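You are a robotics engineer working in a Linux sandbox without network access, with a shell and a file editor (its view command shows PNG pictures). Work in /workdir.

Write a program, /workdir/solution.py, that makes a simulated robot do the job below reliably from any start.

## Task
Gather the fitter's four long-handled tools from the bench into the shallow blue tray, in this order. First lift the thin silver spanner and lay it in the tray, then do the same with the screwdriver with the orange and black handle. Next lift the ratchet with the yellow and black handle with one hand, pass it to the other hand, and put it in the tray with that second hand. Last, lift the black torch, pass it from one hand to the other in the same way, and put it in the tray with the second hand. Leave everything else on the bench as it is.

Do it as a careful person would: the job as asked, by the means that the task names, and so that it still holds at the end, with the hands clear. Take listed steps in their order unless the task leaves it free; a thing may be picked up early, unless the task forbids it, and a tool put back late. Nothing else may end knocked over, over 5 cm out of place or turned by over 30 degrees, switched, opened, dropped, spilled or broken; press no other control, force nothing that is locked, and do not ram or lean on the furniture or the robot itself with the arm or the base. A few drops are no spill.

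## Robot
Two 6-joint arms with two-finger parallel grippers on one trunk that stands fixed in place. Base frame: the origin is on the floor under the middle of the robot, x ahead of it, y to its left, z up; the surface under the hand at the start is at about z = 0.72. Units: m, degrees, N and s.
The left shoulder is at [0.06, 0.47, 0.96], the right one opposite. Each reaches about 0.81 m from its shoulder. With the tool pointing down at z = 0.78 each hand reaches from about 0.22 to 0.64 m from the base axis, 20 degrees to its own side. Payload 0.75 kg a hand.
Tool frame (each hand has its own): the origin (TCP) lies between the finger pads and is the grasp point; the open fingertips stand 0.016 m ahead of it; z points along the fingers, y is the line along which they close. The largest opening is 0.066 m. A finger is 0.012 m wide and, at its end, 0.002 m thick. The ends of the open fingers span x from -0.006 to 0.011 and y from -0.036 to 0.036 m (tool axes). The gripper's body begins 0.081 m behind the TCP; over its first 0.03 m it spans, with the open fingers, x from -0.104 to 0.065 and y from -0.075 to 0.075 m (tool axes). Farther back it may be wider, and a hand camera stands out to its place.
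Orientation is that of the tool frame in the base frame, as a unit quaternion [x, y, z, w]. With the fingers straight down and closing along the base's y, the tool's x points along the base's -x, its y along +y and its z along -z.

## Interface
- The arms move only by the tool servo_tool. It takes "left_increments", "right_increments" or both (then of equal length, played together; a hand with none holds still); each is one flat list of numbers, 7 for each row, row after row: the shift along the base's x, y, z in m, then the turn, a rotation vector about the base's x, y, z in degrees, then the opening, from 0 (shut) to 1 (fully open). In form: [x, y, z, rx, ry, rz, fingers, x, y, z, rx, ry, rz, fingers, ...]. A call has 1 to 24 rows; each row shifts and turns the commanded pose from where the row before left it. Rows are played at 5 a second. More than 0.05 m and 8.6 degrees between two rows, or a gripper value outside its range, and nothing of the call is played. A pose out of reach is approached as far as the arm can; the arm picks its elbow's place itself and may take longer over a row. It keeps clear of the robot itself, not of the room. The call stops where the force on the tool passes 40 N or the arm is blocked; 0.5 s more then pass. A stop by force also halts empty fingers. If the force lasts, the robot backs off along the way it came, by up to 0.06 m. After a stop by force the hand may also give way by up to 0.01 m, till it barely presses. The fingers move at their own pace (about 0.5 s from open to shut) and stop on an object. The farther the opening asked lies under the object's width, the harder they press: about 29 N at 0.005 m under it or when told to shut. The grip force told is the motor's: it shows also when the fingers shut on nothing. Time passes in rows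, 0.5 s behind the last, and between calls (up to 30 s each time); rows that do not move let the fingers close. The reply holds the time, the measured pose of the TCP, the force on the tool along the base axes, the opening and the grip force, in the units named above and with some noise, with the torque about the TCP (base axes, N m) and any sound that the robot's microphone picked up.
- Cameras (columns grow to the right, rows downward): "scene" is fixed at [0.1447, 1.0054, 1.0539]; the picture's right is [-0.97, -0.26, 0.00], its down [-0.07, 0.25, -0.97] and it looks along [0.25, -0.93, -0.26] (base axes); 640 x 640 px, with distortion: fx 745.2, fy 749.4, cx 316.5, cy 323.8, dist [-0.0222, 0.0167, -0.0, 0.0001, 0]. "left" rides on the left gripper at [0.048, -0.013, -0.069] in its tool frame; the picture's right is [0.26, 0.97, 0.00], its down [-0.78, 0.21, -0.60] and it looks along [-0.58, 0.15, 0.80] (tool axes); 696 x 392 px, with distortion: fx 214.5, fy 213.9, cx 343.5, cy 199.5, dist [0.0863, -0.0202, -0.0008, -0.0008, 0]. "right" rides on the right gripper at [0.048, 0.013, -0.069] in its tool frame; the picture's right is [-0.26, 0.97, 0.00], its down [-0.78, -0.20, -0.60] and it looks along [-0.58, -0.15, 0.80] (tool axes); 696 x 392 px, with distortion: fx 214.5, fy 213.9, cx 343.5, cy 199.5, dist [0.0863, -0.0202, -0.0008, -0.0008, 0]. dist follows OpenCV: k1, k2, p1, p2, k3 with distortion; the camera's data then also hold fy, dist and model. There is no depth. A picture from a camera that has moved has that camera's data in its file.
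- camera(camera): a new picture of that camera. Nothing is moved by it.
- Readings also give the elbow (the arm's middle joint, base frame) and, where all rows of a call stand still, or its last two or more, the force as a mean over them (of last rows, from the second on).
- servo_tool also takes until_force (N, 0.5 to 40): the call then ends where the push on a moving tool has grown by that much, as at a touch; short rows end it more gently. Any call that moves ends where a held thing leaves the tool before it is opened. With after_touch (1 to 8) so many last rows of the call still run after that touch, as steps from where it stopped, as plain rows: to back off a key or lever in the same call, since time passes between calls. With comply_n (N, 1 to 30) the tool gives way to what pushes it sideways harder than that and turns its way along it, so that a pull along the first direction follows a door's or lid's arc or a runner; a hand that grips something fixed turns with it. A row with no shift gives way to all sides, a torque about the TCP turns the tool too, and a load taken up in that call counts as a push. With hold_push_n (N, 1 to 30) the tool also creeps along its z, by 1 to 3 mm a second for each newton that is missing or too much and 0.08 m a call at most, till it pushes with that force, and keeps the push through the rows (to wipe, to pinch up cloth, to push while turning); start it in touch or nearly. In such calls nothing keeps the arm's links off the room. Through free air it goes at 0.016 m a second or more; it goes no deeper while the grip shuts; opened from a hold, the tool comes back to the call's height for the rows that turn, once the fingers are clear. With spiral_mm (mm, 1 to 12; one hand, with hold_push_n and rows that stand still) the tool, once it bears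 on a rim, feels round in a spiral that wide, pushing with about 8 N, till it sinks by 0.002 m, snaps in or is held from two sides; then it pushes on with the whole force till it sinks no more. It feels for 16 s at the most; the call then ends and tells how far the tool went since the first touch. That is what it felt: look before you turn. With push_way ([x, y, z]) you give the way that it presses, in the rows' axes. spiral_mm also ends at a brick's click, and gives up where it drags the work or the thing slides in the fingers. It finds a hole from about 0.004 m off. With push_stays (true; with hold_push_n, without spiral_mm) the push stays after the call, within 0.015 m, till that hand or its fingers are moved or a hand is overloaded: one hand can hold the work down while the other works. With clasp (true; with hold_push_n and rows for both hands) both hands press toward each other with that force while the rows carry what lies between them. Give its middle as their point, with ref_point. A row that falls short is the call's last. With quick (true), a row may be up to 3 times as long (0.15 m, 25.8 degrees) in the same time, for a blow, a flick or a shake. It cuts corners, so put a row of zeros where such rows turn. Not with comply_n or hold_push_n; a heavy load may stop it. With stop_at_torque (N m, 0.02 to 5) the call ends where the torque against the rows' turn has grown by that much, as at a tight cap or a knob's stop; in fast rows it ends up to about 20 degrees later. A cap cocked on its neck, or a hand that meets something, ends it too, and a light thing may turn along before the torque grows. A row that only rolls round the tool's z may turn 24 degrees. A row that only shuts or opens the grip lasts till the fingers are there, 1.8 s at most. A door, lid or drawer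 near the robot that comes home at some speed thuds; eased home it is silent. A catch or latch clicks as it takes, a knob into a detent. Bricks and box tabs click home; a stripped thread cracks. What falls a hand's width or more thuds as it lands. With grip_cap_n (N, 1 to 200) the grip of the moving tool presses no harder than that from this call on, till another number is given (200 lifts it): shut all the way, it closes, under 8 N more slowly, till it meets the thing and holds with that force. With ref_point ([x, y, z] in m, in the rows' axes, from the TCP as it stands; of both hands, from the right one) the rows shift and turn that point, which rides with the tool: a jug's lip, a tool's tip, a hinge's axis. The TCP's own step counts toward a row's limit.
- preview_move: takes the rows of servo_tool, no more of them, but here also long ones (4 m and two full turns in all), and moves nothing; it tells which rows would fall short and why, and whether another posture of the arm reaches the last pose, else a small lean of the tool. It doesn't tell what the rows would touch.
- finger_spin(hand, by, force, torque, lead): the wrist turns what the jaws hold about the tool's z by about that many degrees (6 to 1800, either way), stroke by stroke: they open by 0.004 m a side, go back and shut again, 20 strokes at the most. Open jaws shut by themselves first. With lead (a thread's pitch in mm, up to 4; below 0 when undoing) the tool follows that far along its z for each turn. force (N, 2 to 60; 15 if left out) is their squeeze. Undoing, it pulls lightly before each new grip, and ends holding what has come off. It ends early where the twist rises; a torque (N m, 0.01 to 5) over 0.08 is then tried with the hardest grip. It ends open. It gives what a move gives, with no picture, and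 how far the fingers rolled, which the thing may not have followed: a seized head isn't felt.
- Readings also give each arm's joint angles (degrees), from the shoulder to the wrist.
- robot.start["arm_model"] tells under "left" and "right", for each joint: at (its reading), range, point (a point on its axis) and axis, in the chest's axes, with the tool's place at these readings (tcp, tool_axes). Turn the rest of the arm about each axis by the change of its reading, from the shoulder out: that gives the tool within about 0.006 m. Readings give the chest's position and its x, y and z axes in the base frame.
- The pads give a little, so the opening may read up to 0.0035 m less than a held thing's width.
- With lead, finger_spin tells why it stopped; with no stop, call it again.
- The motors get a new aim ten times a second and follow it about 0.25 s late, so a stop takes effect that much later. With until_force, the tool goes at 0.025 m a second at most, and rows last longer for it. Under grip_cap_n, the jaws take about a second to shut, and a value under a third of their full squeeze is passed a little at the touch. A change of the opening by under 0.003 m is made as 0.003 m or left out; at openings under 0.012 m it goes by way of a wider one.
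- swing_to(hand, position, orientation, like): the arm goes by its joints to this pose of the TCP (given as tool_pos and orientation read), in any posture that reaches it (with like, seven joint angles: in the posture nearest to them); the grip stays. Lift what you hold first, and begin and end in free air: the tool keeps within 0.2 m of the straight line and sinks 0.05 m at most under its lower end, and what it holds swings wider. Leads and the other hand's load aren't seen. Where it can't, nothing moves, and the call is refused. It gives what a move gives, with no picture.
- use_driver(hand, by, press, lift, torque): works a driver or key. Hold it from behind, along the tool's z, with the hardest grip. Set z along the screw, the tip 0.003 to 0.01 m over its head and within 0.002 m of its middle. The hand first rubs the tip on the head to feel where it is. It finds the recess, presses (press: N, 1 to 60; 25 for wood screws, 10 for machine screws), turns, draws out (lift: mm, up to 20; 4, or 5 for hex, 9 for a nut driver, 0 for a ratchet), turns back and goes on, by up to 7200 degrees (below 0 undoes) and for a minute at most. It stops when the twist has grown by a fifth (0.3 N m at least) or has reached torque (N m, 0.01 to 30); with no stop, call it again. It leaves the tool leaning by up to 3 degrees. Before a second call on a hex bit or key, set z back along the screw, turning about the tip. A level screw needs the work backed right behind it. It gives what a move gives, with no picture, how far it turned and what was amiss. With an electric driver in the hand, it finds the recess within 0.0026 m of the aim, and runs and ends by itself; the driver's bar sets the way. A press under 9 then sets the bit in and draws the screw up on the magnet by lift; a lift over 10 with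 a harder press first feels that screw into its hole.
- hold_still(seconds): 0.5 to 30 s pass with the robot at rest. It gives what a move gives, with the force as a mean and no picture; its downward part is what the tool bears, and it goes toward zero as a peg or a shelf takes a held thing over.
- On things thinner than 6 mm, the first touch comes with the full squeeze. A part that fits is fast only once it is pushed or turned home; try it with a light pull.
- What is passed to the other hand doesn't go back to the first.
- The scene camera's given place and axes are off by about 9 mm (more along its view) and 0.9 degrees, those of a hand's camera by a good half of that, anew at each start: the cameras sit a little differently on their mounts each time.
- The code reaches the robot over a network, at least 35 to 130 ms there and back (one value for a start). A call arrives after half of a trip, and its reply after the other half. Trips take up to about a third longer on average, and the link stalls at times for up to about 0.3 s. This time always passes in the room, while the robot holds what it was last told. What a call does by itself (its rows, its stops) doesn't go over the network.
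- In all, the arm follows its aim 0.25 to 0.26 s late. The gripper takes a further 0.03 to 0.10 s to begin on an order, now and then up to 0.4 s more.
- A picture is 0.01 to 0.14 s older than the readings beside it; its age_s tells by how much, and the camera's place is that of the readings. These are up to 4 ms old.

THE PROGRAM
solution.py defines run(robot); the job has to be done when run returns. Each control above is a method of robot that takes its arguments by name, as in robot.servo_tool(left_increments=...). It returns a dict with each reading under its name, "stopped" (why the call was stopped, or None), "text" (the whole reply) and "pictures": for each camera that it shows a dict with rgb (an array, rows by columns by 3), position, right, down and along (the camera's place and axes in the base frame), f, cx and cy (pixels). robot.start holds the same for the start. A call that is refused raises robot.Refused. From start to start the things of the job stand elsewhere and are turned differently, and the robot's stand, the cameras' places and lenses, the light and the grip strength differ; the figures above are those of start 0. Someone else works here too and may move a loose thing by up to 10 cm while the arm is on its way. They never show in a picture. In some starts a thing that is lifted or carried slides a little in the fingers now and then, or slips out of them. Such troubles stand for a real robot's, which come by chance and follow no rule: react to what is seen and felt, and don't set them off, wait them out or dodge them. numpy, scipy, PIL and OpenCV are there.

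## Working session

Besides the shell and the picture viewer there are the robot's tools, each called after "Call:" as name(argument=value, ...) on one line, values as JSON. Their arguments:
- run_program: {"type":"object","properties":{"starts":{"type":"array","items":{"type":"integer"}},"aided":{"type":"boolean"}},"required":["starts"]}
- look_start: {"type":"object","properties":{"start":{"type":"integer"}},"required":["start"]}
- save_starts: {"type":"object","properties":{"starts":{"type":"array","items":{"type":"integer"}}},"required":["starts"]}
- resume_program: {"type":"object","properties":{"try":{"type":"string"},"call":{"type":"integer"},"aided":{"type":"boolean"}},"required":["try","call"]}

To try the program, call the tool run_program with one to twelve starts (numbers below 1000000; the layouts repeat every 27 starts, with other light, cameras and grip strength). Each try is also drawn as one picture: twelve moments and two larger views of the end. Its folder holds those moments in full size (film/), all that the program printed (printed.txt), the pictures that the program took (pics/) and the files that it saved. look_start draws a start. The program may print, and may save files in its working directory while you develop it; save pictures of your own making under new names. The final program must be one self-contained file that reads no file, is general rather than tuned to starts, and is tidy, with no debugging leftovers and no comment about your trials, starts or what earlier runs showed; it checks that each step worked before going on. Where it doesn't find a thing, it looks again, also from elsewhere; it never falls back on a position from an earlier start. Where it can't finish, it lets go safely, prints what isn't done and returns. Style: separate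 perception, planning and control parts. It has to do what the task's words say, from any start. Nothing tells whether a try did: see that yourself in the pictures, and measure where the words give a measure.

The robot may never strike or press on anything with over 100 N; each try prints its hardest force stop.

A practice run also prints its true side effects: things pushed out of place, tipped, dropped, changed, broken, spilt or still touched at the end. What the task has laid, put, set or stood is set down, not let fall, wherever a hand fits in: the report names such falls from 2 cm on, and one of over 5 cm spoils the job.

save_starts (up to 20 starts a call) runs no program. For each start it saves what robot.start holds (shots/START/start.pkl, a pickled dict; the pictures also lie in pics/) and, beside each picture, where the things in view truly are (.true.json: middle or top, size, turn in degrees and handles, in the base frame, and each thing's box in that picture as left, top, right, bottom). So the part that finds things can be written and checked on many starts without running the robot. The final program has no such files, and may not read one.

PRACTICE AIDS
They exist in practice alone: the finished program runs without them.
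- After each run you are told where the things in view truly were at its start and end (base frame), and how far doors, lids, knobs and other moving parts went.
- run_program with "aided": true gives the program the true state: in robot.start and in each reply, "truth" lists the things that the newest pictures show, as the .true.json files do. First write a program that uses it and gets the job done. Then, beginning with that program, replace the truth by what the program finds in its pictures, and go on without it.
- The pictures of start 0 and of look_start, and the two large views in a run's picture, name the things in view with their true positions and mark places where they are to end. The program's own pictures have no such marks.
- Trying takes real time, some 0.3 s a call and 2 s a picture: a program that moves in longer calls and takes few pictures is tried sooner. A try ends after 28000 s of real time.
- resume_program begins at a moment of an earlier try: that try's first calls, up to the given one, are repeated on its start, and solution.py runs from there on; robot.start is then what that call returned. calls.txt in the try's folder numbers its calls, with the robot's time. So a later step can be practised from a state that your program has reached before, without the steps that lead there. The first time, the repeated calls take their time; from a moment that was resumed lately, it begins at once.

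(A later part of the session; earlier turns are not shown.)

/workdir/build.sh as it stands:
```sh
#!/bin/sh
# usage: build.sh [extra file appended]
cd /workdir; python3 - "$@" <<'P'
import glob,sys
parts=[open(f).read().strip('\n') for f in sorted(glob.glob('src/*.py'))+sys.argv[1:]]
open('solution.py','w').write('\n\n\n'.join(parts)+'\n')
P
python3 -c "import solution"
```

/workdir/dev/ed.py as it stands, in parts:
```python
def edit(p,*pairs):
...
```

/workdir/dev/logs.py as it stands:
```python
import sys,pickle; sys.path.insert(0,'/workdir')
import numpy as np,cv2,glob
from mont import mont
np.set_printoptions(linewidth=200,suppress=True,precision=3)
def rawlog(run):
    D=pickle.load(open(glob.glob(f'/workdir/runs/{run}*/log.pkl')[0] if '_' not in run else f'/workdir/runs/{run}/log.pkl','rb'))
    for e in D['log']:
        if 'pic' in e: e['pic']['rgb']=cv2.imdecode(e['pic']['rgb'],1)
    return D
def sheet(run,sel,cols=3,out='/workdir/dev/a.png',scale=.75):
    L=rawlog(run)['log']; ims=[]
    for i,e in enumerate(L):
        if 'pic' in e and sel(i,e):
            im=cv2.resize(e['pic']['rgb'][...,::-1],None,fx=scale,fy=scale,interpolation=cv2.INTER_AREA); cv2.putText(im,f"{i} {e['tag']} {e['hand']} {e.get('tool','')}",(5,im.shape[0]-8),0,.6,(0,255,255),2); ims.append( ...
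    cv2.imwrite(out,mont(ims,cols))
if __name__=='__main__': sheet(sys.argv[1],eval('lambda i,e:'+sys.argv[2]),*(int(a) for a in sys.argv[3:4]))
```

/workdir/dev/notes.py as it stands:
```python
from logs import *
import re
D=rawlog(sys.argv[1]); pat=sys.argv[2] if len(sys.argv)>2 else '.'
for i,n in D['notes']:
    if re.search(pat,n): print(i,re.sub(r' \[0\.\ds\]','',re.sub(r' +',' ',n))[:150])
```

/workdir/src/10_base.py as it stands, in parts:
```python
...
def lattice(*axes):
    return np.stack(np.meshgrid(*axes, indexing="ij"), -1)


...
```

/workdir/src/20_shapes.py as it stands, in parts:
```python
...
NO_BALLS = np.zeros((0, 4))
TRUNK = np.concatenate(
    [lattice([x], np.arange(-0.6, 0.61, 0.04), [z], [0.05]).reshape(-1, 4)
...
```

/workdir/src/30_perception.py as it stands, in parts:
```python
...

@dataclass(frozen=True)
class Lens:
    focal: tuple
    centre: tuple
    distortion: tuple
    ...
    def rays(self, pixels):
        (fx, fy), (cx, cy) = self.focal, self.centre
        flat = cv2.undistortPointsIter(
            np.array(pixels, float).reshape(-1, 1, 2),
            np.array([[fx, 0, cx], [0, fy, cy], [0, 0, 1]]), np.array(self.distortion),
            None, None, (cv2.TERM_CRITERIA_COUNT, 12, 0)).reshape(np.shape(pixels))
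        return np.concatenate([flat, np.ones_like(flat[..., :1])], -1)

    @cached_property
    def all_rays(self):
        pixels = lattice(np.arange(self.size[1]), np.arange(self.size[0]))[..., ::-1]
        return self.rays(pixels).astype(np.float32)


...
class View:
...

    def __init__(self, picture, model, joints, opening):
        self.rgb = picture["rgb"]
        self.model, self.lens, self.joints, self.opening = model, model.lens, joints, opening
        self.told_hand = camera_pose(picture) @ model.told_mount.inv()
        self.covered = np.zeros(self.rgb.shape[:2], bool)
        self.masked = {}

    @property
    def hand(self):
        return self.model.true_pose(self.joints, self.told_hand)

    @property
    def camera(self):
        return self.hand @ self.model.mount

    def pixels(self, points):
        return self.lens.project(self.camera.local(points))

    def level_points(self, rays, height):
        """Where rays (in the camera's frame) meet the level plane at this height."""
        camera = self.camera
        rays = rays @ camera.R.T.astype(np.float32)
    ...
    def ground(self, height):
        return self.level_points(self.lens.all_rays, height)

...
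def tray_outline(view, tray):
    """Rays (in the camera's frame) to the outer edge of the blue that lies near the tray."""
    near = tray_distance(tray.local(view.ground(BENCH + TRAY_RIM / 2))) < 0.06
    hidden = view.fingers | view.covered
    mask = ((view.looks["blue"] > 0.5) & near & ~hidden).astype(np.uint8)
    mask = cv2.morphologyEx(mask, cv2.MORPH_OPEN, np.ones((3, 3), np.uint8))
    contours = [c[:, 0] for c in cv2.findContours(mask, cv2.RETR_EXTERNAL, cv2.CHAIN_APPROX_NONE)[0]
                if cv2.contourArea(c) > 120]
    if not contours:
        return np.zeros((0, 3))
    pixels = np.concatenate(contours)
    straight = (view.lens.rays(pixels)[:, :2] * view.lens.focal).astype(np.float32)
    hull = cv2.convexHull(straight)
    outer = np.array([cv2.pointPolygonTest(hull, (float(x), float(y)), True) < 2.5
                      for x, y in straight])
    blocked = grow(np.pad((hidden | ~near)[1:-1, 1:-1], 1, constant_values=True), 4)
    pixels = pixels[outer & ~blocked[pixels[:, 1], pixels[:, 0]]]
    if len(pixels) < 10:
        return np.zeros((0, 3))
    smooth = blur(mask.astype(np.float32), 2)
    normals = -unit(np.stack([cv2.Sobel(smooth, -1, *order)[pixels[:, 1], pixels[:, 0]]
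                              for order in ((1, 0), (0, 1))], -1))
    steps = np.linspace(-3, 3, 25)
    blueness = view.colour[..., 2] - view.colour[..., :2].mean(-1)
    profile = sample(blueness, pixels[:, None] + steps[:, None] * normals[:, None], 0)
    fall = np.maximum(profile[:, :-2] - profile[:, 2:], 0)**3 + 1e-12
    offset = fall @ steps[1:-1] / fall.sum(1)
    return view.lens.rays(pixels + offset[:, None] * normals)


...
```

```bash
cd /workdir && cat src/60_control.py
```

```text
# ======================================================================================
# Control
# ======================================================================================

ROWS_PER_CALL = 24
ROW_SHIFT, ROW_TURN = 0.049, 8.5 * DEG
TAKE_UP = 0.25 * DEG
TOUCH_FORCE = 25
STILL = np.zeros(6)


class Setback(Exception):
    """A step didn't work out."""


class Stopped(Setback):
    """A move ended early."""


def aim_for(hand, pose, drag):
    """The command that brings the soft arm to a pose, against its weight and its friction.

    drag tells, from -1 to 1, which way the waist, the shoulder and the elbow have last moved.
    """
    joints = inverse(hand, pose)
    lever = (pose.p - SHOULDER[hand]) @ rot_z(joints[0])[:, 0]
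    beyond_elbow = lever - UPPER_ARM * np.sin(joints[1] + ELBOW_CRANK)
    sag = np.array([0, 3.5 * beyond_elbow - 4.1 * lever, -1.6 * beyond_elbow])
    friction = np.array([0.15, 0.3 + 1.7 * abs(lever), 0.2 + 0.85 * abs(beyond_elbow)])
    lead = np.r_[sag + friction * drag, 0, 0, 0] * DEG
    return forward(hand, joints + lead) @ forward(hand, joints).inv() @ pose


def divided(start, end, shift, turn):
    """Equal steps from one pose to another, none longer than this shift and this turn."""
    distance, angle = start.gap(end)
    count = int(max(distance / shift, angle / turn)) + 1
    return [start.step_to(end) / count] * count


class Arms:
    """The two arms, driven to true poses, with their grippers and cameras."""

    def __init__(self, robot):
        self.robot, self.reading = robot, robot.start
        self.models = {hand: ArmModel(hand, robot.start) for hand in HANDS}
        self.asked = {hand: self.opening(hand) for hand in HANDS}
        self.drag = {hand: np.zeros(3) for hand in HANDS}

    def opening(self, hand):
        return self.reading[hand + "_opening"]

    def grips_something(self, hand):
        return self.asked[hand] == 0 and self.opening(hand) > 0.005

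    def told(self, hand):
        return Pose(self.reading[hand + "_tool_pos"],
                    quaternion_matrix(self.reading[hand + "_orientation"]))

    def pose(self, hand):
        return self.models[hand].true_pose(joints_of(hand, self.reading), self.told(hand))

    def bulk(self, hand):
        """The hand and the forearm, as balls."""
        pose = self.pose(hand)
        forearm = np.linspace(pose.apply([0, 0, -WRIST_TO_TCP]), self.reading[hand + "_elbow"], 9)
        return np.r_[hand_balls(pose, self.opening(hand)), np.c_[forearm, np.full(9, 0.04)]]

    def view_of(self, hand, reply):
        return View(reply["pictures"][hand], self.models[hand], joints_of(hand, self.reading),
                    self.opening(hand))

    def look(self, hand):
        return self.view_of(hand, self.robot.camera(camera=hand))

    def play(self, steps, **options):
        """Plays {hand: steps}; a step is a shift and a rotation vector."""
        count = max(map(len, steps.values()))
        rows = {}
        for hand, own in steps.items():
            rows[hand] = np.zeros((count, 7))
            rows[hand][:len(own), :6] = np.array(own) / [1, 1, 1, DEG, DEG, DEG]
            rows[hand][:, 6] = np.clip(self.asked[hand] / FULL_OPENING, 0, 1)
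        for first in range(0, count, ROWS_PER_CALL):
            try:
                self.reading = self.robot.servo_tool(**options, **{
                    hand + "_increments": own[first:first + ROWS_PER_CALL].ravel().tolist()
                    for hand, own in rows.items()})
            except self.robot.Refused as refusal:
                raise Setback(f"a move was refused ({refusal})") from refusal
            if self.reading["stopped"]:
                raise Stopped(self.reading["stopped"].split(";")[0])

    def steps(self, hand, path, stride):
        """The steps along a path; where a joint turns back, its friction is taken up first."""
        pose, drag = self.told(hand), self.drag[hand]
        aims = [aim_for(hand, pose, drag)]
        for corner in map(self.models[hand].told_pose, path):
            for step in divided(pose, corner, stride, 0.9 * ROW_TURN):
                before, pose = pose, pose.nudged(step)
                turned = (inverse(hand, pose) - inverse(hand, before))[:3]
                drag = np.clip(drag + turned / TAKE_UP, -1, 1)
                taken_up = aim_for(hand, before, drag)
                if taken_up.gap(aims[-1])[0] > 0.004:
                    aims.append(taken_up)
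                aims.append(aim_for(hand, pose, drag))
        self.drag[hand] = drag
        return [step for start, end in zip(aims, aims[1:])
                for step in divided(start, end, ROW_SHIFT, ROW_TURN)]

    def stopped_by_friction(self, hand):
        """Whether a stop on force came from friction, which reads high along a straight arm."""
        line = arm_line(hand, self.pose(hand))
        along = np.dot(self.reading[hand + "_force"], unit(line))
        across = np.linalg.norm(self.reading[hand + "_force"] - along * unit(line))
        return "force" in self.reading["stopped"] and np.linalg.norm(line) > 0.53 and across < 16

    def way_left(self, hand, path):
        passed = np.argmin([np.dot(self.pose(hand).gap(pose), [1, 0.12]) for pose in path])
        return path[passed + 1:] or path[-1:]

    def follow(self, paths, stride=0.043, tries=4):
        """Moves along {hand: poses} through free air and comes to rest."""
        try:
            self.play({hand: self.steps(hand, path, stride) + [STILL]
                       for hand, path in paths.items()})
        except Stopped:
            if tries == 1 or not any(map(self.stopped_by_friction, paths)):
                raise
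            self.follow({hand: self.way_left(hand, path) for hand, path in paths.items()},
                        0.7 * stride, tries - 1)

    def is_at(self, hand, target, tolerance):
        distance, angle = self.pose(hand).gap(target)
        return distance < tolerance and angle < tolerance / 0.12

    def settle(self, hand, target, tolerance):
        """In free air, takes out what the joints' friction has left over."""
        for _ in range(3):
            if not self.is_at(hand, target, tolerance):
                self.follow({hand: [target]}, 0.02)

    def close_in(self, hand, target):
        """Goes straight to a pose, gently over the last stretch, and ends at a touch.

        Returns by how much it fell short.
        """
        way_in = unit(target.p - self.pose(hand).p)

        def to_go():
            return (target.p - self.pose(hand).p) @ way_in

        self.follow({hand: [target.shifted(-way_in * min(to_go(), 0.014))]}, 0.02)
        for _ in range(3):
            before = to_go()
            try:
                self.play({hand: self.steps(hand, [target], 0.006)}, until_force=TOUCH_FORCE)
            except Stopped:
                if before - to_go() < 0.002:
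                    break
                continue
            if self.is_at(hand, target, 0.002) or to_go() > max(0.0015, 0.7 * before):
                break
        return to_go()

    def touch_down(self, hand):
        """Lets the hand creep on until it bears lightly on what is under it."""
        self.play({hand: [STILL] * 6}, hold_push_n=2)

    def set_opening(self, hand, opening):
        """Moves the fingers and returns where they came to rest."""
        self.asked[hand] = min(opening, FULL_OPENING)
        self.play({hand: [STILL] * 3})
        return self.opening(hand)
```

```bash
cd /workdir && cat src/70_job.py
```

```text
# ======================================================================================
# The job
# ======================================================================================

ATTEMPTS = 8
AGREEING_VIEWS = 5
HOVER = 0.045
PASS_OPENING = 0.056
WIDTH_TOLERANCE = 0.0065
SEARCH_ORDER = (SCREWDRIVER, RATCHET, TORCH, SPANNER)
RECHECKED = (SCREWDRIVER, RATCHET)      # the later tools could push these over the rim


class GiveUp(Exception):
    """The job can't be finished."""


class Job:
    """The steps of the job, and what is known of the bench."""

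    def __init__(self, robot):
        self.arms = Arms(robot)
        self.bench = WORK_ZONE
        self.tray = None
        self.posts = NO_BALLS
        self.places = {}        # where each lying tool was last seen
        self.false_leads = {tool: [] for tool in TOOLS}
        self.laid = {}          # the tools set down in the tray, and whether they were seen there
        self.second_hand = {}   # the hand that each tool has been passed to
        self.load = None
        self.laying_hand = None

    # ---- Moving about ---------------------------------------------------------------------

    def other_tools(self, tool):
        balls = [other.balls(place) for other, place in self.places.items() if other is not tool]
        return np.concatenate([NO_BALLS, *balls])

    def surroundings(self, tool=None, *more):
        """All that is known to be in the way, apart from this tool."""
        rim = tray_rim(self.tray) if self.tray else NO_BALLS
        return Surroundings(self.posts, padded(np.r_[rim, self.other_tools(tool)], 0.002), *more)

    def load_pose(self):
        return self.arms.pose(self.load.hand) @ self.load.in_hand

    def in_the_air(self, hand):
        """The other hand and what it holds, with room to spare."""
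        balls = self.arms.bulk(OTHER[hand])
        if self.load and self.load.hand != hand:
            balls = np.r_[balls, self.load.tool.balls(self.load_pose())]
        return padded(balls, 0.015)

    def travel(self, hand, goal):
        load = self.load if self.load and self.load.hand == hand else None
        self.arms.follow({hand: plan_route(
            hand, self.arms.pose(hand), goal, self.surroundings(None, self.in_the_air(hand)),
            self.arms.asked[hand], load)})
        if load and not self.arms.grips_something(hand):
            raise Setback("it slipped out")
        if not self.arms.is_at(hand, goal, 0.035):
            raise Setback("the arm fell short")

    def park(self, hand):
        self.arms.asked[hand] = FULL_OPENING
        if not self.arms.is_at(hand, parking(hand), 0.03):
            self.travel(hand, parking(hand))

    def rise(self, hand):
        self.arms.follow({hand: [raised(hand, self.arms.pose(hand), CARRY_HEIGHT)]}, 0.025)

    def withdraw(self, hand, distance):
        """Draws opened fingers straight back from what was between them."""
        self.arms.follow({hand: [backed_off(self.arms.pose(hand), distance)]}, 0.015)

    # ---- Looking round --------------------------------------------------------------------

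    def survey(self, places):
        """Views of the bench from high up, with both hands."""
        views = []
        for x, y, yaw in places:
            goals = {hand: free_pose(x, y, SURVEY_HEIGHT, hand, yaw * DEG) for hand in HANDS}
            self.arms.follow({hand: plan_route(hand, self.arms.pose(hand), goals[hand],
                                               self.surroundings(), FULL_OPENING)
                              for hand in HANDS})
            views += [self.arms.look(hand) for hand in HANDS]
        return views

    def tray_views(self, hand, postures):
        self.park(OTHER[hand])
        self.arms.asked[hand] = 0.0
        views = []
        for stance in plan_tray_views(self.arms.models[hand], self.tray,
                                      Surroundings(padded(self.posts, 0.025)), postures):
            self.travel(hand, stance.pose)
            views.append(self.arms.look(hand))
        self.park(hand)
        return views

    def get_bearings(self):
        """Calibrates the arms and finds the tray, the tools and what stands in the way."""
        views = [self.arms.view_of(hand, self.arms.reading) for hand in HANDS]
        views += self.survey(SURVEY_PLACES)
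        for hand in HANDS:
            locate_fingertips([view for view in views if view.model.hand == hand])
        self.tray = search_tray(views)
        if not self.tray:
            views += self.survey(SECOND_SURVEY_PLACES)
            self.tray = search_tray(views)
        if not self.tray:
            raise GiveUp("the tray wasn't found")
        self.tray, _ = calibrate(self.arms.models, views, self.tray)
        self.posts = find_posts(views, find_bench(views), NO_BALLS)
        unsure = HANDS
        for postures in (TRAY_POSTURES, SPARE_TRAY_POSTURES):
            for hand in unsure:
                views += self.tray_views(hand, postures)
            self.tray, agreeing = calibrate(self.arms.models, views, self.tray)
            unsure = [hand for hand in HANDS if agreeing[hand] < AGREEING_VIEWS]
            if not unsure:
                break
        self.bench = find_bench(views)
        self.locate_tools(views, CONVINCING)
        self.posts = find_posts(views, self.bench, self.other_tools(None))

    def blanked(self, view, tool=None, margin=0.004):
        """The view without the tray's shadow and the known tools, apart from this one."""
        balls = [padded(other.balls(place), margin) for other, place in self.places.items()
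                 if other is not tool and not (other.flat and other in self.laid)]
        return view.without(np.concatenate([tray_shadow(self.tray), *balls]))

    def locate_tools(self, views, share):
        self.places = {tool: place for tool, place in self.places.items() if tool in self.laid}
        for tool in SEARCH_ORDER:
            if tool not in self.places:
                sighting = search_tool(tool, [self.blanked(view, margin=0.01) for view in views],
                                       self.bench, false_leads=self.false_leads[tool])
                if sighting.reaches(share, tool):
                    self.places[tool] = sighting.pose

    def hunt(self, tool):
        """Looks the whole bench over for a tool whose place isn't known."""
        views = []
        for places, share in ((SURVEY_PLACES, CONVINCING), (SECOND_SURVEY_PLACES, PRESENT)):
            views += self.survey(places)
            self.bench = find_bench(views)
            self.track_tray(views)
            self.locate_tools(views, share)
            if tool in self.places:
                return
        raise GiveUp(f"the {tool.name} wasn't found")

    def track_tray(self, views):
        """Brings the tray's pose up to date, if the views settle it; its contents go along."""
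        tray = fit_tray(views, self.tray)
        if not tray and (rough := search_tray(views)):
            turn = np.pi * (rough.R[:, 0] @ self.tray.R[:, 0] < 0)
            tray = fit_tray(views, rough @ Pose(R=rot_z(turn)))
        if tray:
            for tool in self.laid.keys() & self.places.keys():
                self.places[tool] = tray @ self.tray.inv() @ self.places[tool]
            self.tray = tray
        return tray is not None

    def watch_tray(self, hand):
        """A free hand looks where the tray is now, keeping clear of the other one."""
        other_hand = self.in_the_air(hand)
        nearest = max(SIDE[hand] * self.arms.pose(OTHER[hand]).p[1] + 0.15, -0.1)
        around = self.surroundings(None, padded(other_hand, 0.03))
        blocking = padded(other_hand, -0.01)
        self.arms.asked[hand] = 0.0
        views = []
        for stance in by_cost(plan_tray_views(self.arms.models[hand], self.tray, around,
                                              LOOKOUT_POSTURES, blocking, nearest)):
            self.travel(hand, stance.pose)
            views.append(self.arms.look(hand).without(blocking))
            if self.track_tray(views):
                return

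    def spot(self, tool, view):
        """A lying tool's sighting in a close view, near where it was last seen, or None."""
        view, expected = self.blanked(view, tool), self.places[tool]
        level = search_tool(tool, [view], zone_around(expected.p, 0.18, self.bench), expected)
        sighting = level
        for _ in range(2):
            place = resting(tool, sighting.pose, self.tray, self.other_tools(tool))
            sighting = refine(tool, [view], place, (0.004, 0.002, 1.5 * DEG))
        if level.reaches(CONVINCING, tool) or sighting.reaches(CONVINCING, tool):
            return sighting
        return None

    def inspect(self, hand, tool, yaw, enough):
        """Looks at a lying tool from close by, until a view shows enough of it.

        The hand begins at this yaw, and turns to look again where it doesn't find the tool.
        """
        self.arms.asked[hand] = FULL_OPENING
        found = False
        for _ in range(3):
            expected = self.places[tool]
            self.travel(hand, plan_close_view(hand, expected, yaw, self.surroundings()))
            sighting = self.spot(tool, self.arms.look(hand))
            if not sighting:
                yaw += np.copysign(55 * DEG, np.sin(untwisted_yaw(hand, expected.p) - yaw))
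                continue
            found, self.places[tool], yaw = True, sighting.pose, lined_up(yaw, sighting.pose)
            if np.linalg.norm(sighting.pose.p - expected.p) < 0.02 and sighting.seen > enough:
                break
        if not found:
            self.false_leads[tool].append(self.places.pop(tool))
            raise Setback("it isn't where it was expected")

    # ---- Lifting --------------------------------------------------------------------------

    def plan_laying(self, hand, tool, grips):
        later = []
        for other in TOOLS:
            if other in self.places and other not in self.laid and other is not tool:
                first, last = plan_hands(other, self.places[other], self.tray, None)[0]
                x = other.balance if first == last else other.pass_grips[1]
                later.append((other, last, x))
        laid = {other: place for other, place in self.places.items() if other in self.laid}
        return plan_laying(hand, tool, grips, later, self.tray, laid, self.surroundings(tool))

    def plan_grasp(self, tool, hand, laying_hand):
        x = tool.balance if hand == laying_hand else tool.pass_grips[0]
        grasps = plan_grasps(hand, tool, self.places[tool], x, self.surroundings(tool))
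        now = self.arms.pose(hand)
        grasps = [charged(grasp, 0.2 * now.gap(grasp.pose)[1]) for grasp in grasps]
        if hand != laying_hand:
            return cheapest(charged(grasp, 10 * (not leaves_room(hand, tool, grasp.grip)))
                            for grasp in grasps)
        grip = self.plan_laying(hand, tool, [(grasp.grip, grasp.cost) for grasp in grasps]).grip
        return next(grasp for grasp in grasps if grasp.grip is grip)

    def confirm(self, hand, tool):
        if not still_there(tool, self.blanked(self.arms.look(hand), tool), self.places[tool]):
            raise Setback("it has been moved")

    def shut_on(self, hand, tool, x):
        """Shuts the fingers and checks that what stops them is as wide as the tool."""
        if abs(self.arms.set_opening(hand, 0.0) - 2 * tool.half_width(x)) > WIDTH_TOLERANCE:
            raise Setback("the fingers didn't get hold of it")

    def lift(self, tool):
        pairs = plan_hands(tool, self.places[tool], self.tray, self.second_hand.get(tool))[:2]
        grasps = {pair: self.plan_grasp(tool, *pair) for pair in pairs}
        hand, self.laying_hand = min(
            pairs, key=lambda pair: posture_cost(pair[0], grasps[pair].pose) > HOPELESS)
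        self.park(OTHER[hand])
        self.inspect(hand, tool, grasps[hand, self.laying_hand].pose.yaw, enough=0.8)
        grasp = self.plan_grasp(tool, hand, self.laying_hand)
        self.arms.asked[hand] = grasp.opening
        self.travel(hand, backed_off(grasp.pose, 0.055))
        self.arms.settle(hand, backed_off(grasp.pose, 0.055), 0.004)
        self.confirm(hand, tool)
        if self.arms.close_in(hand, grasp.pose.shifted(UP * 0.003 * tool.flat)) > 0.006:
            raise Setback("the fingers met something on the way down")
        if tool.flat:
            self.arms.touch_down(hand)
        self.confirm(hand, tool)
        in_hand = self.arms.pose(hand).inv() @ self.places[tool]
        self.shut_on(hand, tool, grip_place(in_hand))
        self.load = Load(hand, tool, centred(in_hand))
        del self.places[tool]
        self.rise(hand)

    # ---- Passing --------------------------------------------------------------------------

    def offer(self, grip):
        """Holds the tool out so that the other hand can take it with this grip."""
        giver = self.load.hand
        pose, cost = plan_pass(self.load, grip, self.tray, self.surroundings(), self.arms.pose(giver))
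        if cost > HOPELESS:
            raise Setback("it hangs too awkwardly to be passed")
        giving = facing(giver, pose, self.load.in_hand)
        if not self.arms.is_at(giver, giving, 0.02):
            self.travel(giver, giving)
            self.arms.settle(giver, giving, 0.006)

    def examine_offer(self):
        """The taking hand looks how the tool really sits in the giving one."""
        giver, tool = self.load.hand, self.load.tool
        taker, pose = OTHER[giver], unrolled(self.load_pose())
        around = self.surroundings(None, self.in_the_air(taker))
        for overview in plan_overviews(taker, pose, around)[:9:4]:
            self.travel(taker, overview)
            view = self.blanked(self.arms.look(taker)).without(padded(self.arms.bulk(giver), 0.004))
            if sighting := fit_offered(tool, view, pose, grip_place(self.load.in_hand)):
                seen = sighting.pose @ pose.inv() @ self.load_pose()
                self.load.in_hand = self.arms.pose(giver).inv() @ seen
                return
        raise Setback("it can't be made out in the hand")

    def hand_over(self):
        giver, tool = self.load.hand, self.load.tool
        taker = OTHER[giver]
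        self.park(taker)
        wished = self.plan_laying(taker, tool, grips_at(tool.pass_grips[1])).grip
        self.offer(wished)
        self.examine_offer()
        self.offer(wished)
        pose = unrolled(self.load_pose())
        grip = plan_taking(taker, tool, pose, wished, self.arms.bulk(giver))
        if not grip:
            raise Setback("there is no room on it for the second hand")
        taking = facing(taker, pose, grip)
        self.arms.asked[taker] = PASS_OPENING
        self.travel(taker, backed_off(taking, PASS_APPROACH))
        self.arms.settle(taker, backed_off(taking, 0.045), 0.003)
        if not self.arms.grips_something(giver):
            raise Setback("it slipped out")
        if self.arms.close_in(taker, taking) > 0.006:
            raise Setback("the second hand met something")
        in_hand = self.arms.pose(taker).inv() @ taking @ grip
        self.shut_on(taker, tool, grip_place(in_hand))
        self.load = Load(taker, tool, centred(in_hand))
        self.second_hand[tool] = taker
        self.arms.set_opening(giver, PASS_OPENING)
        self.withdraw(giver, PASS_APPROACH)
        self.park(giver)

    # ---- Setting down ---------------------------------------------------------------------

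    def hover(self, stance):
        hand, above = self.load.hand, stance.pose.shifted(UP * HOVER)
        self.travel(hand, raised(hand, stance.pose, CARRY_HEIGHT))
        self.arms.follow({hand: [above]}, 0.025)
        self.arms.settle(hand, above, 0.003)

    def lower(self, stance):
        """Lowers the held tool to its place and lets go of it."""
        hand, tool = self.load.hand, self.load.tool
        short = self.arms.close_in(hand, stance.pose.shifted(-UP * 0.001))
        if not self.arms.grips_something(hand):
            raise Setback("it slipped out")
        if short > TRAY_RIM:
            raise Setback("it met something on the way down")
        self.load, self.places[tool] = None, stance.place
        self.arms.set_opening(hand, self.arms.opening(hand) + RELEASE_PLAY)
        self.withdraw(hand, 0.05)

    def lay_in_tray(self):
        hand, tool = self.load.hand, self.load.tool
        for _ in range(4):
            tray, stance = self.tray, self.plan_laying(hand, tool, [(self.load.in_hand, 0.0)])
            self.hover(stance)
            self.watch_tray(OTHER[hand])
            shift, turn = tray.gap(self.tray)
            if shift < 0.012 and turn < 4 * DEG:
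                break
        else:
            raise Setback("the tray doesn't stay put")
        moved = self.tray @ tray.inv()
        stance = replace(stance, pose=moved @ stance.pose, place=moved @ stance.place)
        self.arms.settle(hand, stance.pose.shifted(UP * HOVER), 0.003)
        self.lower(stance)
        self.laid[tool] = False
        self.rise(hand)

    def check_laid(self, tool):
        """Makes sure that a tool that has been set down lies in the tray."""
        hand = min(HANDS, key=lambda hand: reach(hand, self.tray.p))
        self.park(OTHER[hand])
        if not self.laid[tool]:
            self.watch_tray(hand)
        place = self.places[tool]
        self.inspect(hand, tool, lined_up(untwisted_yaw(hand, place.p), place), enough=0.55)
        if not lies_in(self.tray, tool, self.places[tool]):
            del self.laid[tool]
            raise Setback("it doesn't lie wholly in the tray")
        self.laid[tool] = True

    def put_back(self):
        """Lays the held tool on a free part of the bench."""
        hand = self.load.hand
        self.park(OTHER[hand])
        self.rise(hand)
        stance = plan_rest(self.load, self.arms.pose(hand).p, self.tray, self.surroundings())
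        self.hover(stance)
        self.lower(stance)

    # ---- The whole ------------------------------------------------------------------------

    def recover(self):
        """Ends with both hands empty and clear of the bench."""
        if self.load and not self.arms.grips_something(self.load.hand):
            pose = self.load_pose()
            self.places[self.load.tool] = self.load.tool.lying(*pose.p[:2], pose.yaw)
            self.load = None
        for hand in HANDS:
            if not (self.load and self.load.hand == hand):
                if self.arms.asked[hand] == 0:
                    self.arms.set_opening(hand, self.arms.opening(hand) + 0.014)
                if self.arms.pose(hand).p[2] < PASS_HEIGHT + 0.02:
                    self.withdraw(hand, 0.06)
                self.rise(hand)
        if self.load:
            self.put_back()

    def fetch(self, tool):
        """Sees to it that a tool lies in the tray, starting over after each setback."""
        for attempt in range(ATTEMPTS):
            try:
                if attempt:
                    self.recover()
                if tool not in self.places:
                    self.hunt(tool)
                if tool not in self.laid:
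                    self.lift(tool)
                    if self.load.hand != self.laying_hand:
                        self.hand_over()
                    self.lay_in_tray()
                self.check_laid(tool)
                return
            except Setback as setback:
                print(f"The {tool.name}: {setback}.")
        raise GiveUp(f"the {tool.name} couldn't be put in the tray")

    def clear_away(self):
        for _ in range(3):
            try:
                self.recover()
                for hand in HANDS:
                    self.park(hand)
                return
            except Setback as setback:
                print(f"Clearing the hands: {setback}.")

    def run(self):
        try:
            self.get_bearings()
            for tool in TOOLS + RECHECKED:
                self.fetch(tool)
        except (GiveUp, Setback) as reason:
            print(f"Stopped: {reason}.")
        self.clear_away()
        missing = ", ".join(tool.name for tool in TOOLS if not self.laid.get(tool))
        print(f"Not seen in the tray: {missing}." if missing else "All four lie in the tray.")


def run(robot):
    Job(robot).run()
```

```bash
cd /workdir && ls runs | tail -30 && cat runs/017_start22/printed.txt | head -60; cat dev/spy.py; cat dev/ttray.py; cat dev/vlog.py; cat dev/ed.py
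```

```text
013_start18
013_start24
013_start26
013_start3
013_start7
014_start28
014_start29
014_start31
014_start32
014_start33
014_start35
014_start51
015_start37
015_start38
015_start56
015_start59
015_start60
015_start78
016_start12
016_start13
016_start15
016_start16
016_start17
016_start9
017_start19
017_start20
017_start21
017_start22
017_start23
017_start25
The spanner: the tray doesn't stay put.
The screwdriver: the fingers met something on the way down.
The screwdriver: the fingers met something on the way down.
The screwdriver: stopped in row 8 (left hand): the held thing left the tool.
All four lie in the tray.
import pickle, traceback, time
LOG=[]
def _where(): return [f.name for f in traceback.extract_stack()[:-2] if f.name not in('f','run','<module>','play','_w')][-4:]
class Spy:
    def __init__(s,robot): s.r=robot; s.start=robot.start; s.Refused=robot.Refused; s.job=None
    def __getattr__(s,n):
        def f(**kw):
            r=getattr(s.r,n)(**kw); j=s.job
            if n!='camera': LOG.append(dict(tag='call',name=n,kw=kw,reading={k:x for k,x in r.items() if k not in('pictures','truth')},where=_where()))
            else:
                h=kw['camera']; p=dict(r['pictures'][h]); p['rgb']=cv2.imencode('.png',p['rgb'])[1]; w=_where()
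                LOG.append(dict(tag=w[-2],where=w,hand=h,pic=p,reading={k:x for k,x in j.arms.reading.items() if k not in('pictures','truth')},truth=r.get('truth'),tool=getattr(j,'cur',''),
                    load=j.load and (j.load.hand,j.load.in_hand.p,j.load.in_hand.R),places={t.name:(q.p,q.R) for t,q in j.places.items()},laid=[t.name for t in j.laid],tray=j.tray and (j.tray.p,j.tray.R)))
            return r
        return f
NOTES=[]
def note(*a): NOTES.append((len(LOG),' '.join(str(x) for x in a)))
def _fmt(s): return 'None' if s is None else f"{s.agreement:.2f}/{s.seen:.2f} at {s.pose.p.round(3)} {s.pose.yaw/DEG:.0f}"
def _wrap(owner,name,show):
    g=globals(); fn=g[name] if owner is None else getattr(owner,name)
    def _w(*a,**k):
        t=time.process_time(); r=fn(*a,**k); note(name,show(r,*a),f'[{time.process_time()-t:.1f}s]'); return r
    if owner is None: g[name]=_w
    else: setattr(owner,name,_w)
_wrap(None,'search_tool',lambda r,t,v,*a:f"{t.name} {len(v)} {_fmt(r)}")
_wrap(None,'fit_offered',lambda r,t,v,p,x:f"{t.name} {_fmt(r)}"+(f" d {(p.local(r.pose.apply([x,0,0]))*1000-[x*1000,0,0]).round()} swing {((r.pose.yaw-p.yaw)/DEG+180)%360-180:.0f} x {x:.3f}" if r else ''))
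_wrap(None,'still_there',lambda r,t,v,p:f"{t.name} {r} {_fmt(refine(t,[v],p,(0.001,0.0015,0.7*DEG)))}")
_wrap(None,'calibrate',lambda r,*a:f"{r[1]} {r[0].p.round(3)} {r[0].yaw/DEG:.1f}")
_wrap(None,'find_posts',lambda r,*a:len(r))
_wrap(None,'locate_fingertips',lambda r,*a:round(r,2))
_wrap(None,"fit_tray",lambda r,v,t:(r and f"{(t.local(r.p)*1000).round()} {(r.yaw-t.yaw)/DEG:.1f}",len(v)))
_wrap(None,'plan_pass',lambda r,*a:f"{r[0].p} {r[0].yaw/DEG:.0f} cost {r[1]:.1f}")
_wrap(Arms,'close_in',lambda r,s,h,t:f"{h} short {r*1000:.1f} off {(t.local(s.pose(h).p)*1000).round()}")
_wrap(Arms,'set_opening',lambda r,s,h,o:f"{h} {o:.3f} -> {r}")
_wrap(Job,'plan_grasp',lambda r,s,t,h,l:f"{t.name} {h}>{l} cost {r.cost:.1f} open {r.opening:.3f} tilt {np.arccos(min(1,-r.pose.R[2,2]))/DEG:.0f}")
_wrap(Job,'plan_laying',lambda r,s,h,t,g:f"{t.name} {h} cost {r.cost:.1f} at {(s.tray.local(r.place.p)*1000).round()} tilt {np.arccos(min(1,-r.pose.R[2,2]))/DEG:.0f}")
_wrap(None,'lies_in',lambda r,tr,t,p:f"{t.name} {r} {(tr.local(p.p)*1000).round()} {((p.yaw-tr.yaw)/DEG+90)%180-90:.0f}")
_fetch=Job.fetch
def _f(s,t): s.cur=t.name; note('====',t.name); _fetch(s,t)
Job.fetch=_f
_print=print
def _say(*a): note('>>>>',*a); _print(*[str(x)[:150] for x in a])
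def run(robot):
    globals()['print']=_say
    spy=Spy(robot); j=spy.job=Job(spy)
    try: j.run()
    finally: pickle.dump(dict(log=LOG,notes=NOTES,start={k:v for k,v in robot.start.items()},models={h:(m.offsets,m.mount.p,m.mount.R) for h,m in j.arms.models.items()},tray=(j.tray.p,j.tray.R),posts=j.posts),open('log.pkl','wb'))
from vlog import *
ims=[]
for spec in sys.argv[1:]:
    run,idx=spec.split(':'); D,M,E,tray=load(run)
    for e in E:
        if str(e['k']) not in idx.split(','): continue
        v=e['view']; im=v.rgb[...,::-1].copy(); t=[x for n,x in e['T'].items() if 'tray' in n][0]; tr=Pose([*t['centre'][:2],BENCH],rot_z(t['yaw']*DEG)); est=Pose(*e['tray'])
        o=OTHER[e['hand']]; r=e['reading']; P=M[o].true_pose(joints_of(o,r),Pose(r[o+'_tool_pos'],quaternion_matrix(r[o+'_orientation'])))
        b=np.r_[hand_balls(P,r[o+'_opening']),np.c_[np.linspace(P.apply([0,0,-WRIST_TO_TCP]),r[o+'_elbow'],9),np.full(9,.04)]]
        if e['load']: b=np.r_[b,BY[e['tool']].balls(P@Pose(*e['load'][1:]))]
        v=v.without(padded(b,.005)); f=fit_tray([v],est)
        for p in v.lens.project(tray_outline(v,est)): cv2.circle(im,tuple(int(x) for x in p),1,(0,0,255),-1)
        for T,c in((tr,(0,255,0)),(f,(0,255,255))):
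            if T:
                for p in v.pixels(round_tray(T,0,TRAY_RIM,0)[:,:3]): cv2.circle(im,tuple(int(x) for x in p),1,c,-1)
        print(e['k'],e['hand'],f and (f.p-tr.p)*1000,v.hand.p); ims.append(im)
cv2.imwrite('a.png',mont(ims,2))
from logs import *
from solution import *
import time
NAMES={'spanner':'spanner','screwdriver':'cross screwdriver','ratchet':'ratchet','torch':'torch'}
BY={t.name:t for t in TOOLS}
def load(run):
    D=rawlog(run); st=D['start']; M={h:ArmModel(h,st) for h in HANDS}
    for h in HANDS: M[h].offsets=D['models'][h][0]; M[h].mount=Pose(*D['models'][h][1:])
    for k,e in enumerate(D['log']): e['k']=k
    E=[dict(k=-1,tag='survey',hand=h,pic=st['pictures'][h],reading=st,truth=st.get('truth',[])) for h in HANDS]+[e for e in D['log'] if 'pic' in e]
    T={}
    for i,e in enumerate(E):
        h=e['hand']; e['i']=i-2; e['view']=View(e['pic'],M[h],joints_of(h,e['reading']),e['reading'][h+'_opening'])
        T={**T,**{t['name']:t for t in e['truth'] or [] if 'centre' in t}}; e['T']=T
    for e in E[:2]: e['view'].colour
    return D,M,E,Pose(*D['tray'])
def tpose(tool,T):
    t=T[NAMES[tool.name]]; return tool.lying(*t['centre'][:2],t['yaw']*DEG)
def draw(im,view,tool,pose,col=(0,255,0)):
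    x=tool.spine(.004)[:,0]; a=pose.R[:,0]; n=pose.R[:,1] if tool.flat else unit(np.cross(view.camera.p-pose.p,a))
    for s in(-1,1):
        P=view.pixels(pose.p+x[:,None]*a+s*tool.half_width(x)[:,None]*n)
        for p in P: cv2.circle(im,tuple(int(round(v)) for v in p),1,col,-1)
    cv2.circle(im,tuple(int(v) for v in view.pixels(pose.p+a*tool.half_length)),4,(0,0,255),1)
def err(p,t): d=t.local(p.p)*1000; return f"({d[0]:.0f},{d[1]:.0f},{((p.yaw-t.yaw)/DEG+180)%360-180:.0f})"
def edit(p,*pairs):
    p='/workdir/'+p; s=open(p).read()
    for a,b in pairs:
        if isinstance(a,tuple):
            i=s.index(a[0]); j=s.index(a[1],i); s=s[:i]+b+s[j:]
        else:
            assert s.count(a)==1,(p,a,s.count(a)); s=s.replace(a,b)
    open(p,'w').write(s)
```

```bash
cd /workdir/dev && python3 notes.py 017_start22 | cut -c1-220 | head -120
```

```text
18 locate_fingertips 0.84
18 locate_fingertips 0.83
18 calibrate {'left': 4, 'right': 5} [ 0.305 -0.057 0.72 ] 174.7
18 find_posts 996
44 calibrate {'left': 7, 'right': 9} [ 0.305 -0.058 0.72 ] 174.9 [2.4s]
44 search_tool screwdriver 24 0.62/1.00 at [0.252 0.243 0.732] 78 [1.4s]
44 search_tool ratchet 24 0.61/1.00 at [0.435 0.16 0.732] 90 [1.4s]
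44 search_tool torch 24 0.59/1.00 at [0.288 0.464 0.739] 130 [1.0s]
44 search_tool spanner 24 0.40/1.00 at [ 0.31 -0.406 0.724] -28 [1.3s]
44 find_posts 768
44 ==== spanner
44 plan_laying spanner right cost 1.0 at [31. 21. 6.] tilt 0
44 plan_grasp spanner right>right cost 0.2 open 0.038 tilt 0
44 plan_laying spanner left cost 30171.3 at [ 0. -15. 6.] tilt 24
44 plan_grasp spanner left>left cost 30167.6 open 0.038 tilt 24
46 search_tool spanner 1 0.45/1.00 at [ 0.314 -0.405 0.724] 153
46 plan_laying spanner right cost 1.4 at [31. 21. 6.] tilt 0
46 plan_grasp spanner right>right cost 0.6 open 0.038 tilt 0
49 still_there spanner True 0.56/0.83 at [ 0.313 -0.409 0.724] 152
51 close_in right short 0.7 off [-1. 1. -1.]
53 still_there spanner True 0.62/0.80 at [ 0.313 -0.406 0.724] 153
54 set_opening right 0.000 -> 0.0126
55 plan_laying spanner right cost 0.2 at [-31. -21. 6.] tilt 0
61 fit_tray ('[16. -6. 0.] 0.3', 1)
61 plan_laying spanner right cost 2.0 at [-31. -21. 6.] tilt 0
66 fit_tray ('[-15. 4. 0.] -0.2', 1)
66 plan_laying spanner right cost 0.8 at [-31. -18. 6.] tilt 0
71 fit_tray ('[13. -4. 0.] 0.1', 1)
71 plan_laying spanner right cost 2.0 at [31. 18. 6.] tilt 0
78 fit_tray ('[-13. 5. 0.] -0.2', 1)
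78 >>>> The spanner: the tray doesn't stay put.
79 set_opening left 0.014 -> 0.0139
88 close_in right short -0.6 off [1. 0. 1.]
89 set_opening right 0.021 -> 0.0207
90 plan_laying spanner right cost 2.0 at [-31. 15. 6.] tilt 0
90 plan_grasp spanner right>right cost 0.0 open 0.038 tilt 0
90 plan_laying spanner left cost 10245.2 at [ 31. -21. 6.] tilt 29
90 plan_grasp spanner left>left cost 10240.1 open 0.038 tilt 24
92 search_tool spanner 1 0.51/1.00 at [ 0.334 -0.249 0.724] -179
92 plan_laying spanner right cost 2.0 at [-31. 15. 6.] tilt 0
92 plan_grasp spanner right>right cost 0.0 open 0.038 tilt 0
94 still_there spanner True 0.51/0.86 at [ 0.333 -0.252 0.724] -179
96 close_in right short -0.8 off [ 1. -1. 1.]
98 still_there spanner True 0.52/0.83 at [ 0.333 -0.252 0.724] -179
99 set_opening right 0.000 -> 0.0131
100 plan_laying spanner right cost 2.0 at [-31. 15. 6.] tilt 0
105 fit_tray (None, 1)
105 fit_tray (None, 1)
107 fit_tray ('[-2. -3. 0.] 0.2', 2)
111 close_in right short 0.8 off [ 0. 0. -1.]
112 set_opening right 0.021 -> 0.0211
117 fit_tray ('[ 2. -0. 0.] -0.1', 1)
119 search_tool spanner 1 0.59/0.94 at [ 0.338 -0.069 0.726] -4
119 lies_in spanner True [-34. 13. 6.] 1
119 ==== screwdriver
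119 plan_laying screwdriver left cost 4.4 at [ 16. -15. 14.] tilt 16
119 plan_grasp screwdriver left>left cost 3.1 open 0.048 tilt 16
119 plan_grasp screwdriver left>right cost 3.5 open 0.051 tilt 16
122 search_tool screwdriver 1 0.62/1.00 at [0.252 0.247 0.732] 78
122 plan_laying screwdriver left cost 3.8 at [ 16. -15. 14.] tilt 16
122 plan_grasp screwdriver left>left cost 2.6 open 0.056 tilt 16
124 still_there screwdriver True 0.64/1.00 at [0.252 0.247 0.732] 78
127 close_in left short 9.0 off [-1. 1. -9.]
127 >>>> The screwdriver: the fingers met something on the way down.
130 plan_laying screwdriver left cost 3.8 at [ 16. -15. 14.] tilt 16
130 plan_grasp screwdriver left>left cost 2.5 open 0.056 tilt 16
130 plan_grasp screwdriver left>right cost 3.3 open 0.051 tilt 16
132 search_tool screwdriver 1 0.63/1.00 at [0.252 0.247 0.732] 78
132 plan_laying screwdriver left cost 3.9 at [ 16. -15. 14.] tilt 16
132 plan_grasp screwdriver left>left cost 2.6 open 0.056 tilt 16
134 still_there screwdriver True 0.64/1.00 at [0.252 0.247 0.732] 78
137 close_in left short 9.0 off [ 1. 0. -9.]
137 >>>> The screwdriver: the fingers met something on the way down.
140 plan_laying screwdriver left cost 3.8 at [ 16. -15. 14.] tilt 16
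140 plan_grasp screwdriver left>left cost 2.6 open 0.056 tilt 16
140 plan_grasp screwdriver left>right cost 3.2 open 0.051 tilt 16
142 search_tool screwdriver 1 0.62/1.00 at [0.252 0.247 0.732] 78
142 plan_laying screwdriver left cost 3.8 at [ 16. -15. 14.] tilt 16
142 plan_grasp screwdriver left>left cost 2.6 open 0.056 tilt 16
144 still_there screwdriver True 0.65/1.00 at [0.252 0.247 0.732] 78
148 close_in left short 0.5 off [ 2. -2. -1.]
149 still_there screwdriver True 0.52/0.92 at [0.252 0.247 0.732] 78
150 set_opening left 0.000 -> 0.0332
151 >>>> The screwdriver: stopped in row 8 (left hand): the held thing left the tool.
152 set_opening left 0.014 -> 0.0139
155 plan_laying screwdriver left cost 3.6 at [ 16. -15. 14.] tilt 16
155 plan_grasp screwdriver left>left cost 2.4 open 0.056 tilt 16
155 plan_grasp screwdriver left>right cost 2.5 open 0.051 tilt 16
157 search_tool screwdriver 1 0.62/0.52 at [0.34 0.273 0.732] 129
159 search_tool screwdriver 1 0.66/1.00 at [0.338 0.273 0.732] 128
159 plan_laying screwdriver left cost 2.0 at [ 16. -15. 14.] tilt 16
159 plan_grasp screwdriver left>left cost 0.7 open 0.056 tilt 14
161 still_there screwdriver True 0.62/1.00 at [0.337 0.273 0.732] 128
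163 close_in left short 0.7 off [-0. 0. -1.]
164 still_there screwdriver True 0.56/0.90 at [0.338 0.273 0.732] 128
165 set_opening left 0.000 -> 0.0321
166 plan_laying screwdriver left cost 1.0 at [ 16. -15. 14.] tilt 16
171 fit_tray ('[-3. -1. 0.] 0.0', 1)
174 close_in left short 0.2 off [ 1. 1. -0.]
175 set_opening left 0.040 -> 0.0394
180 fit_tray ('[-2. 1. 0.] 0.0', 1)
182 search_tool screwdriver 1 0.56/1.00 at [ 0.291 -0.042 0.734] -6
182 lies_in screwdriver True [ 19. -10. 14.] -1
182 ==== ratchet
182 plan_grasp ratchet left>right cost 0.9 open 0.037 tilt 0
182 plan_grasp ratchet right>left cost 271.0 open 0.037 tilt 49
185 search_tool ratchet 1 0.67/1.00 at [0.431 0.163 0.732] 90
185 plan_grasp ratchet left>right cost 0.6 open 0.037 tilt 0
187 still_there ratchet True 0.63/0.85 at [0.432 0.162 0.732] 91
189 close_in left short 0.3 off [-0. 1. -0.]
190 still_there ratchet True 0.53/0.73 at [0.432 0.163 0.732] 91
191 set_opening left 0.000 -> 0.0155
192 plan_laying ratchet right cost 0.5 at [-19. 48. 14.] tilt 0
192 plan_pass [0.35512696 0.06 0.88 ] 0 cost 2.6
196 fit_offered ratchet 0.57/0.85 at [0.359 0.051 0.88 ] -10 d [ 4. -13. -0.] swing -9 x 0.020
196 plan_pass [0.35863276 0.06 0.88 ] 0 cost 1.4
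201 close_in right short -0.7 off [-0. 0. 1.]
202 set_opening right 0.000 -> 0.0126
203 set_opening left 0.056 -> 0.0554
206 plan_laying ratchet right cost 0.6 at [-19. 48. 14.] tilt 0
```

```bash
cd /workdir/dev && python3 - <<'P'
from ed import edit
edit('src/20_shapes.py',
(('TRUNK = np.concatenate(','\n\n@dataclass(frozen=True)\nclass Tool'),'''STAND_FRONT, STAND_HEIGHTS = 0.18, (0.765, 0.83)
TRUNK = np.concatenate(
    [lattice([x], np.arange(-0.6, 0.61, 0.03), [z], [radius]).reshape(-1, 4)
     for x, z, radius in ((0.145, 0.74, 0.05), (0.145, 0.79, 0.05), (0.165, 0.83, 0.03),
                          (0.08, 0.8, 0.05))]
    + [lattice([0.06], [-0.47, 0.47], [0.86, 0.94, 1.02], [0.095]).reshape(-1, 4)])
'''))
edit('src/30_perception.py',
('''    @cached_property
    def colour(self):''','''    @property
    def stand(self):
        """Where the picture shows the robot's own stand."""
        return np.any([self.ground(height)[..., 0] < STAND_FRONT for height in STAND_HEIGHTS], 0)

    @cached_property
    def colour(self):'''),
('hidden = view.fingers | view.covered\n','hidden = view.fingers | view.covered | view.stand\n'))
P
cd .. && ./build.sh && cd dev && python3 ttray.py 017_start22:60,65,70,77,104,106
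```

```text
60 left [11.712  5.096  0.   ] [0.258 0.112 0.951]
65 left [9.376 1.095 0.   ] [0.46  0.269 1.009]
70 left [11.652  5.218  0.   ] [0.257 0.106 0.951]
77 left [ 9.115 -0.153  0.   ] [0.412 0.289 1.01 ]
104 left [11.489  3.445  0.   ] [0.362 0.174 0.95 ]
106 left [ 15.666 -11.322   0.   ] [0.261 0.426 1.011]
```

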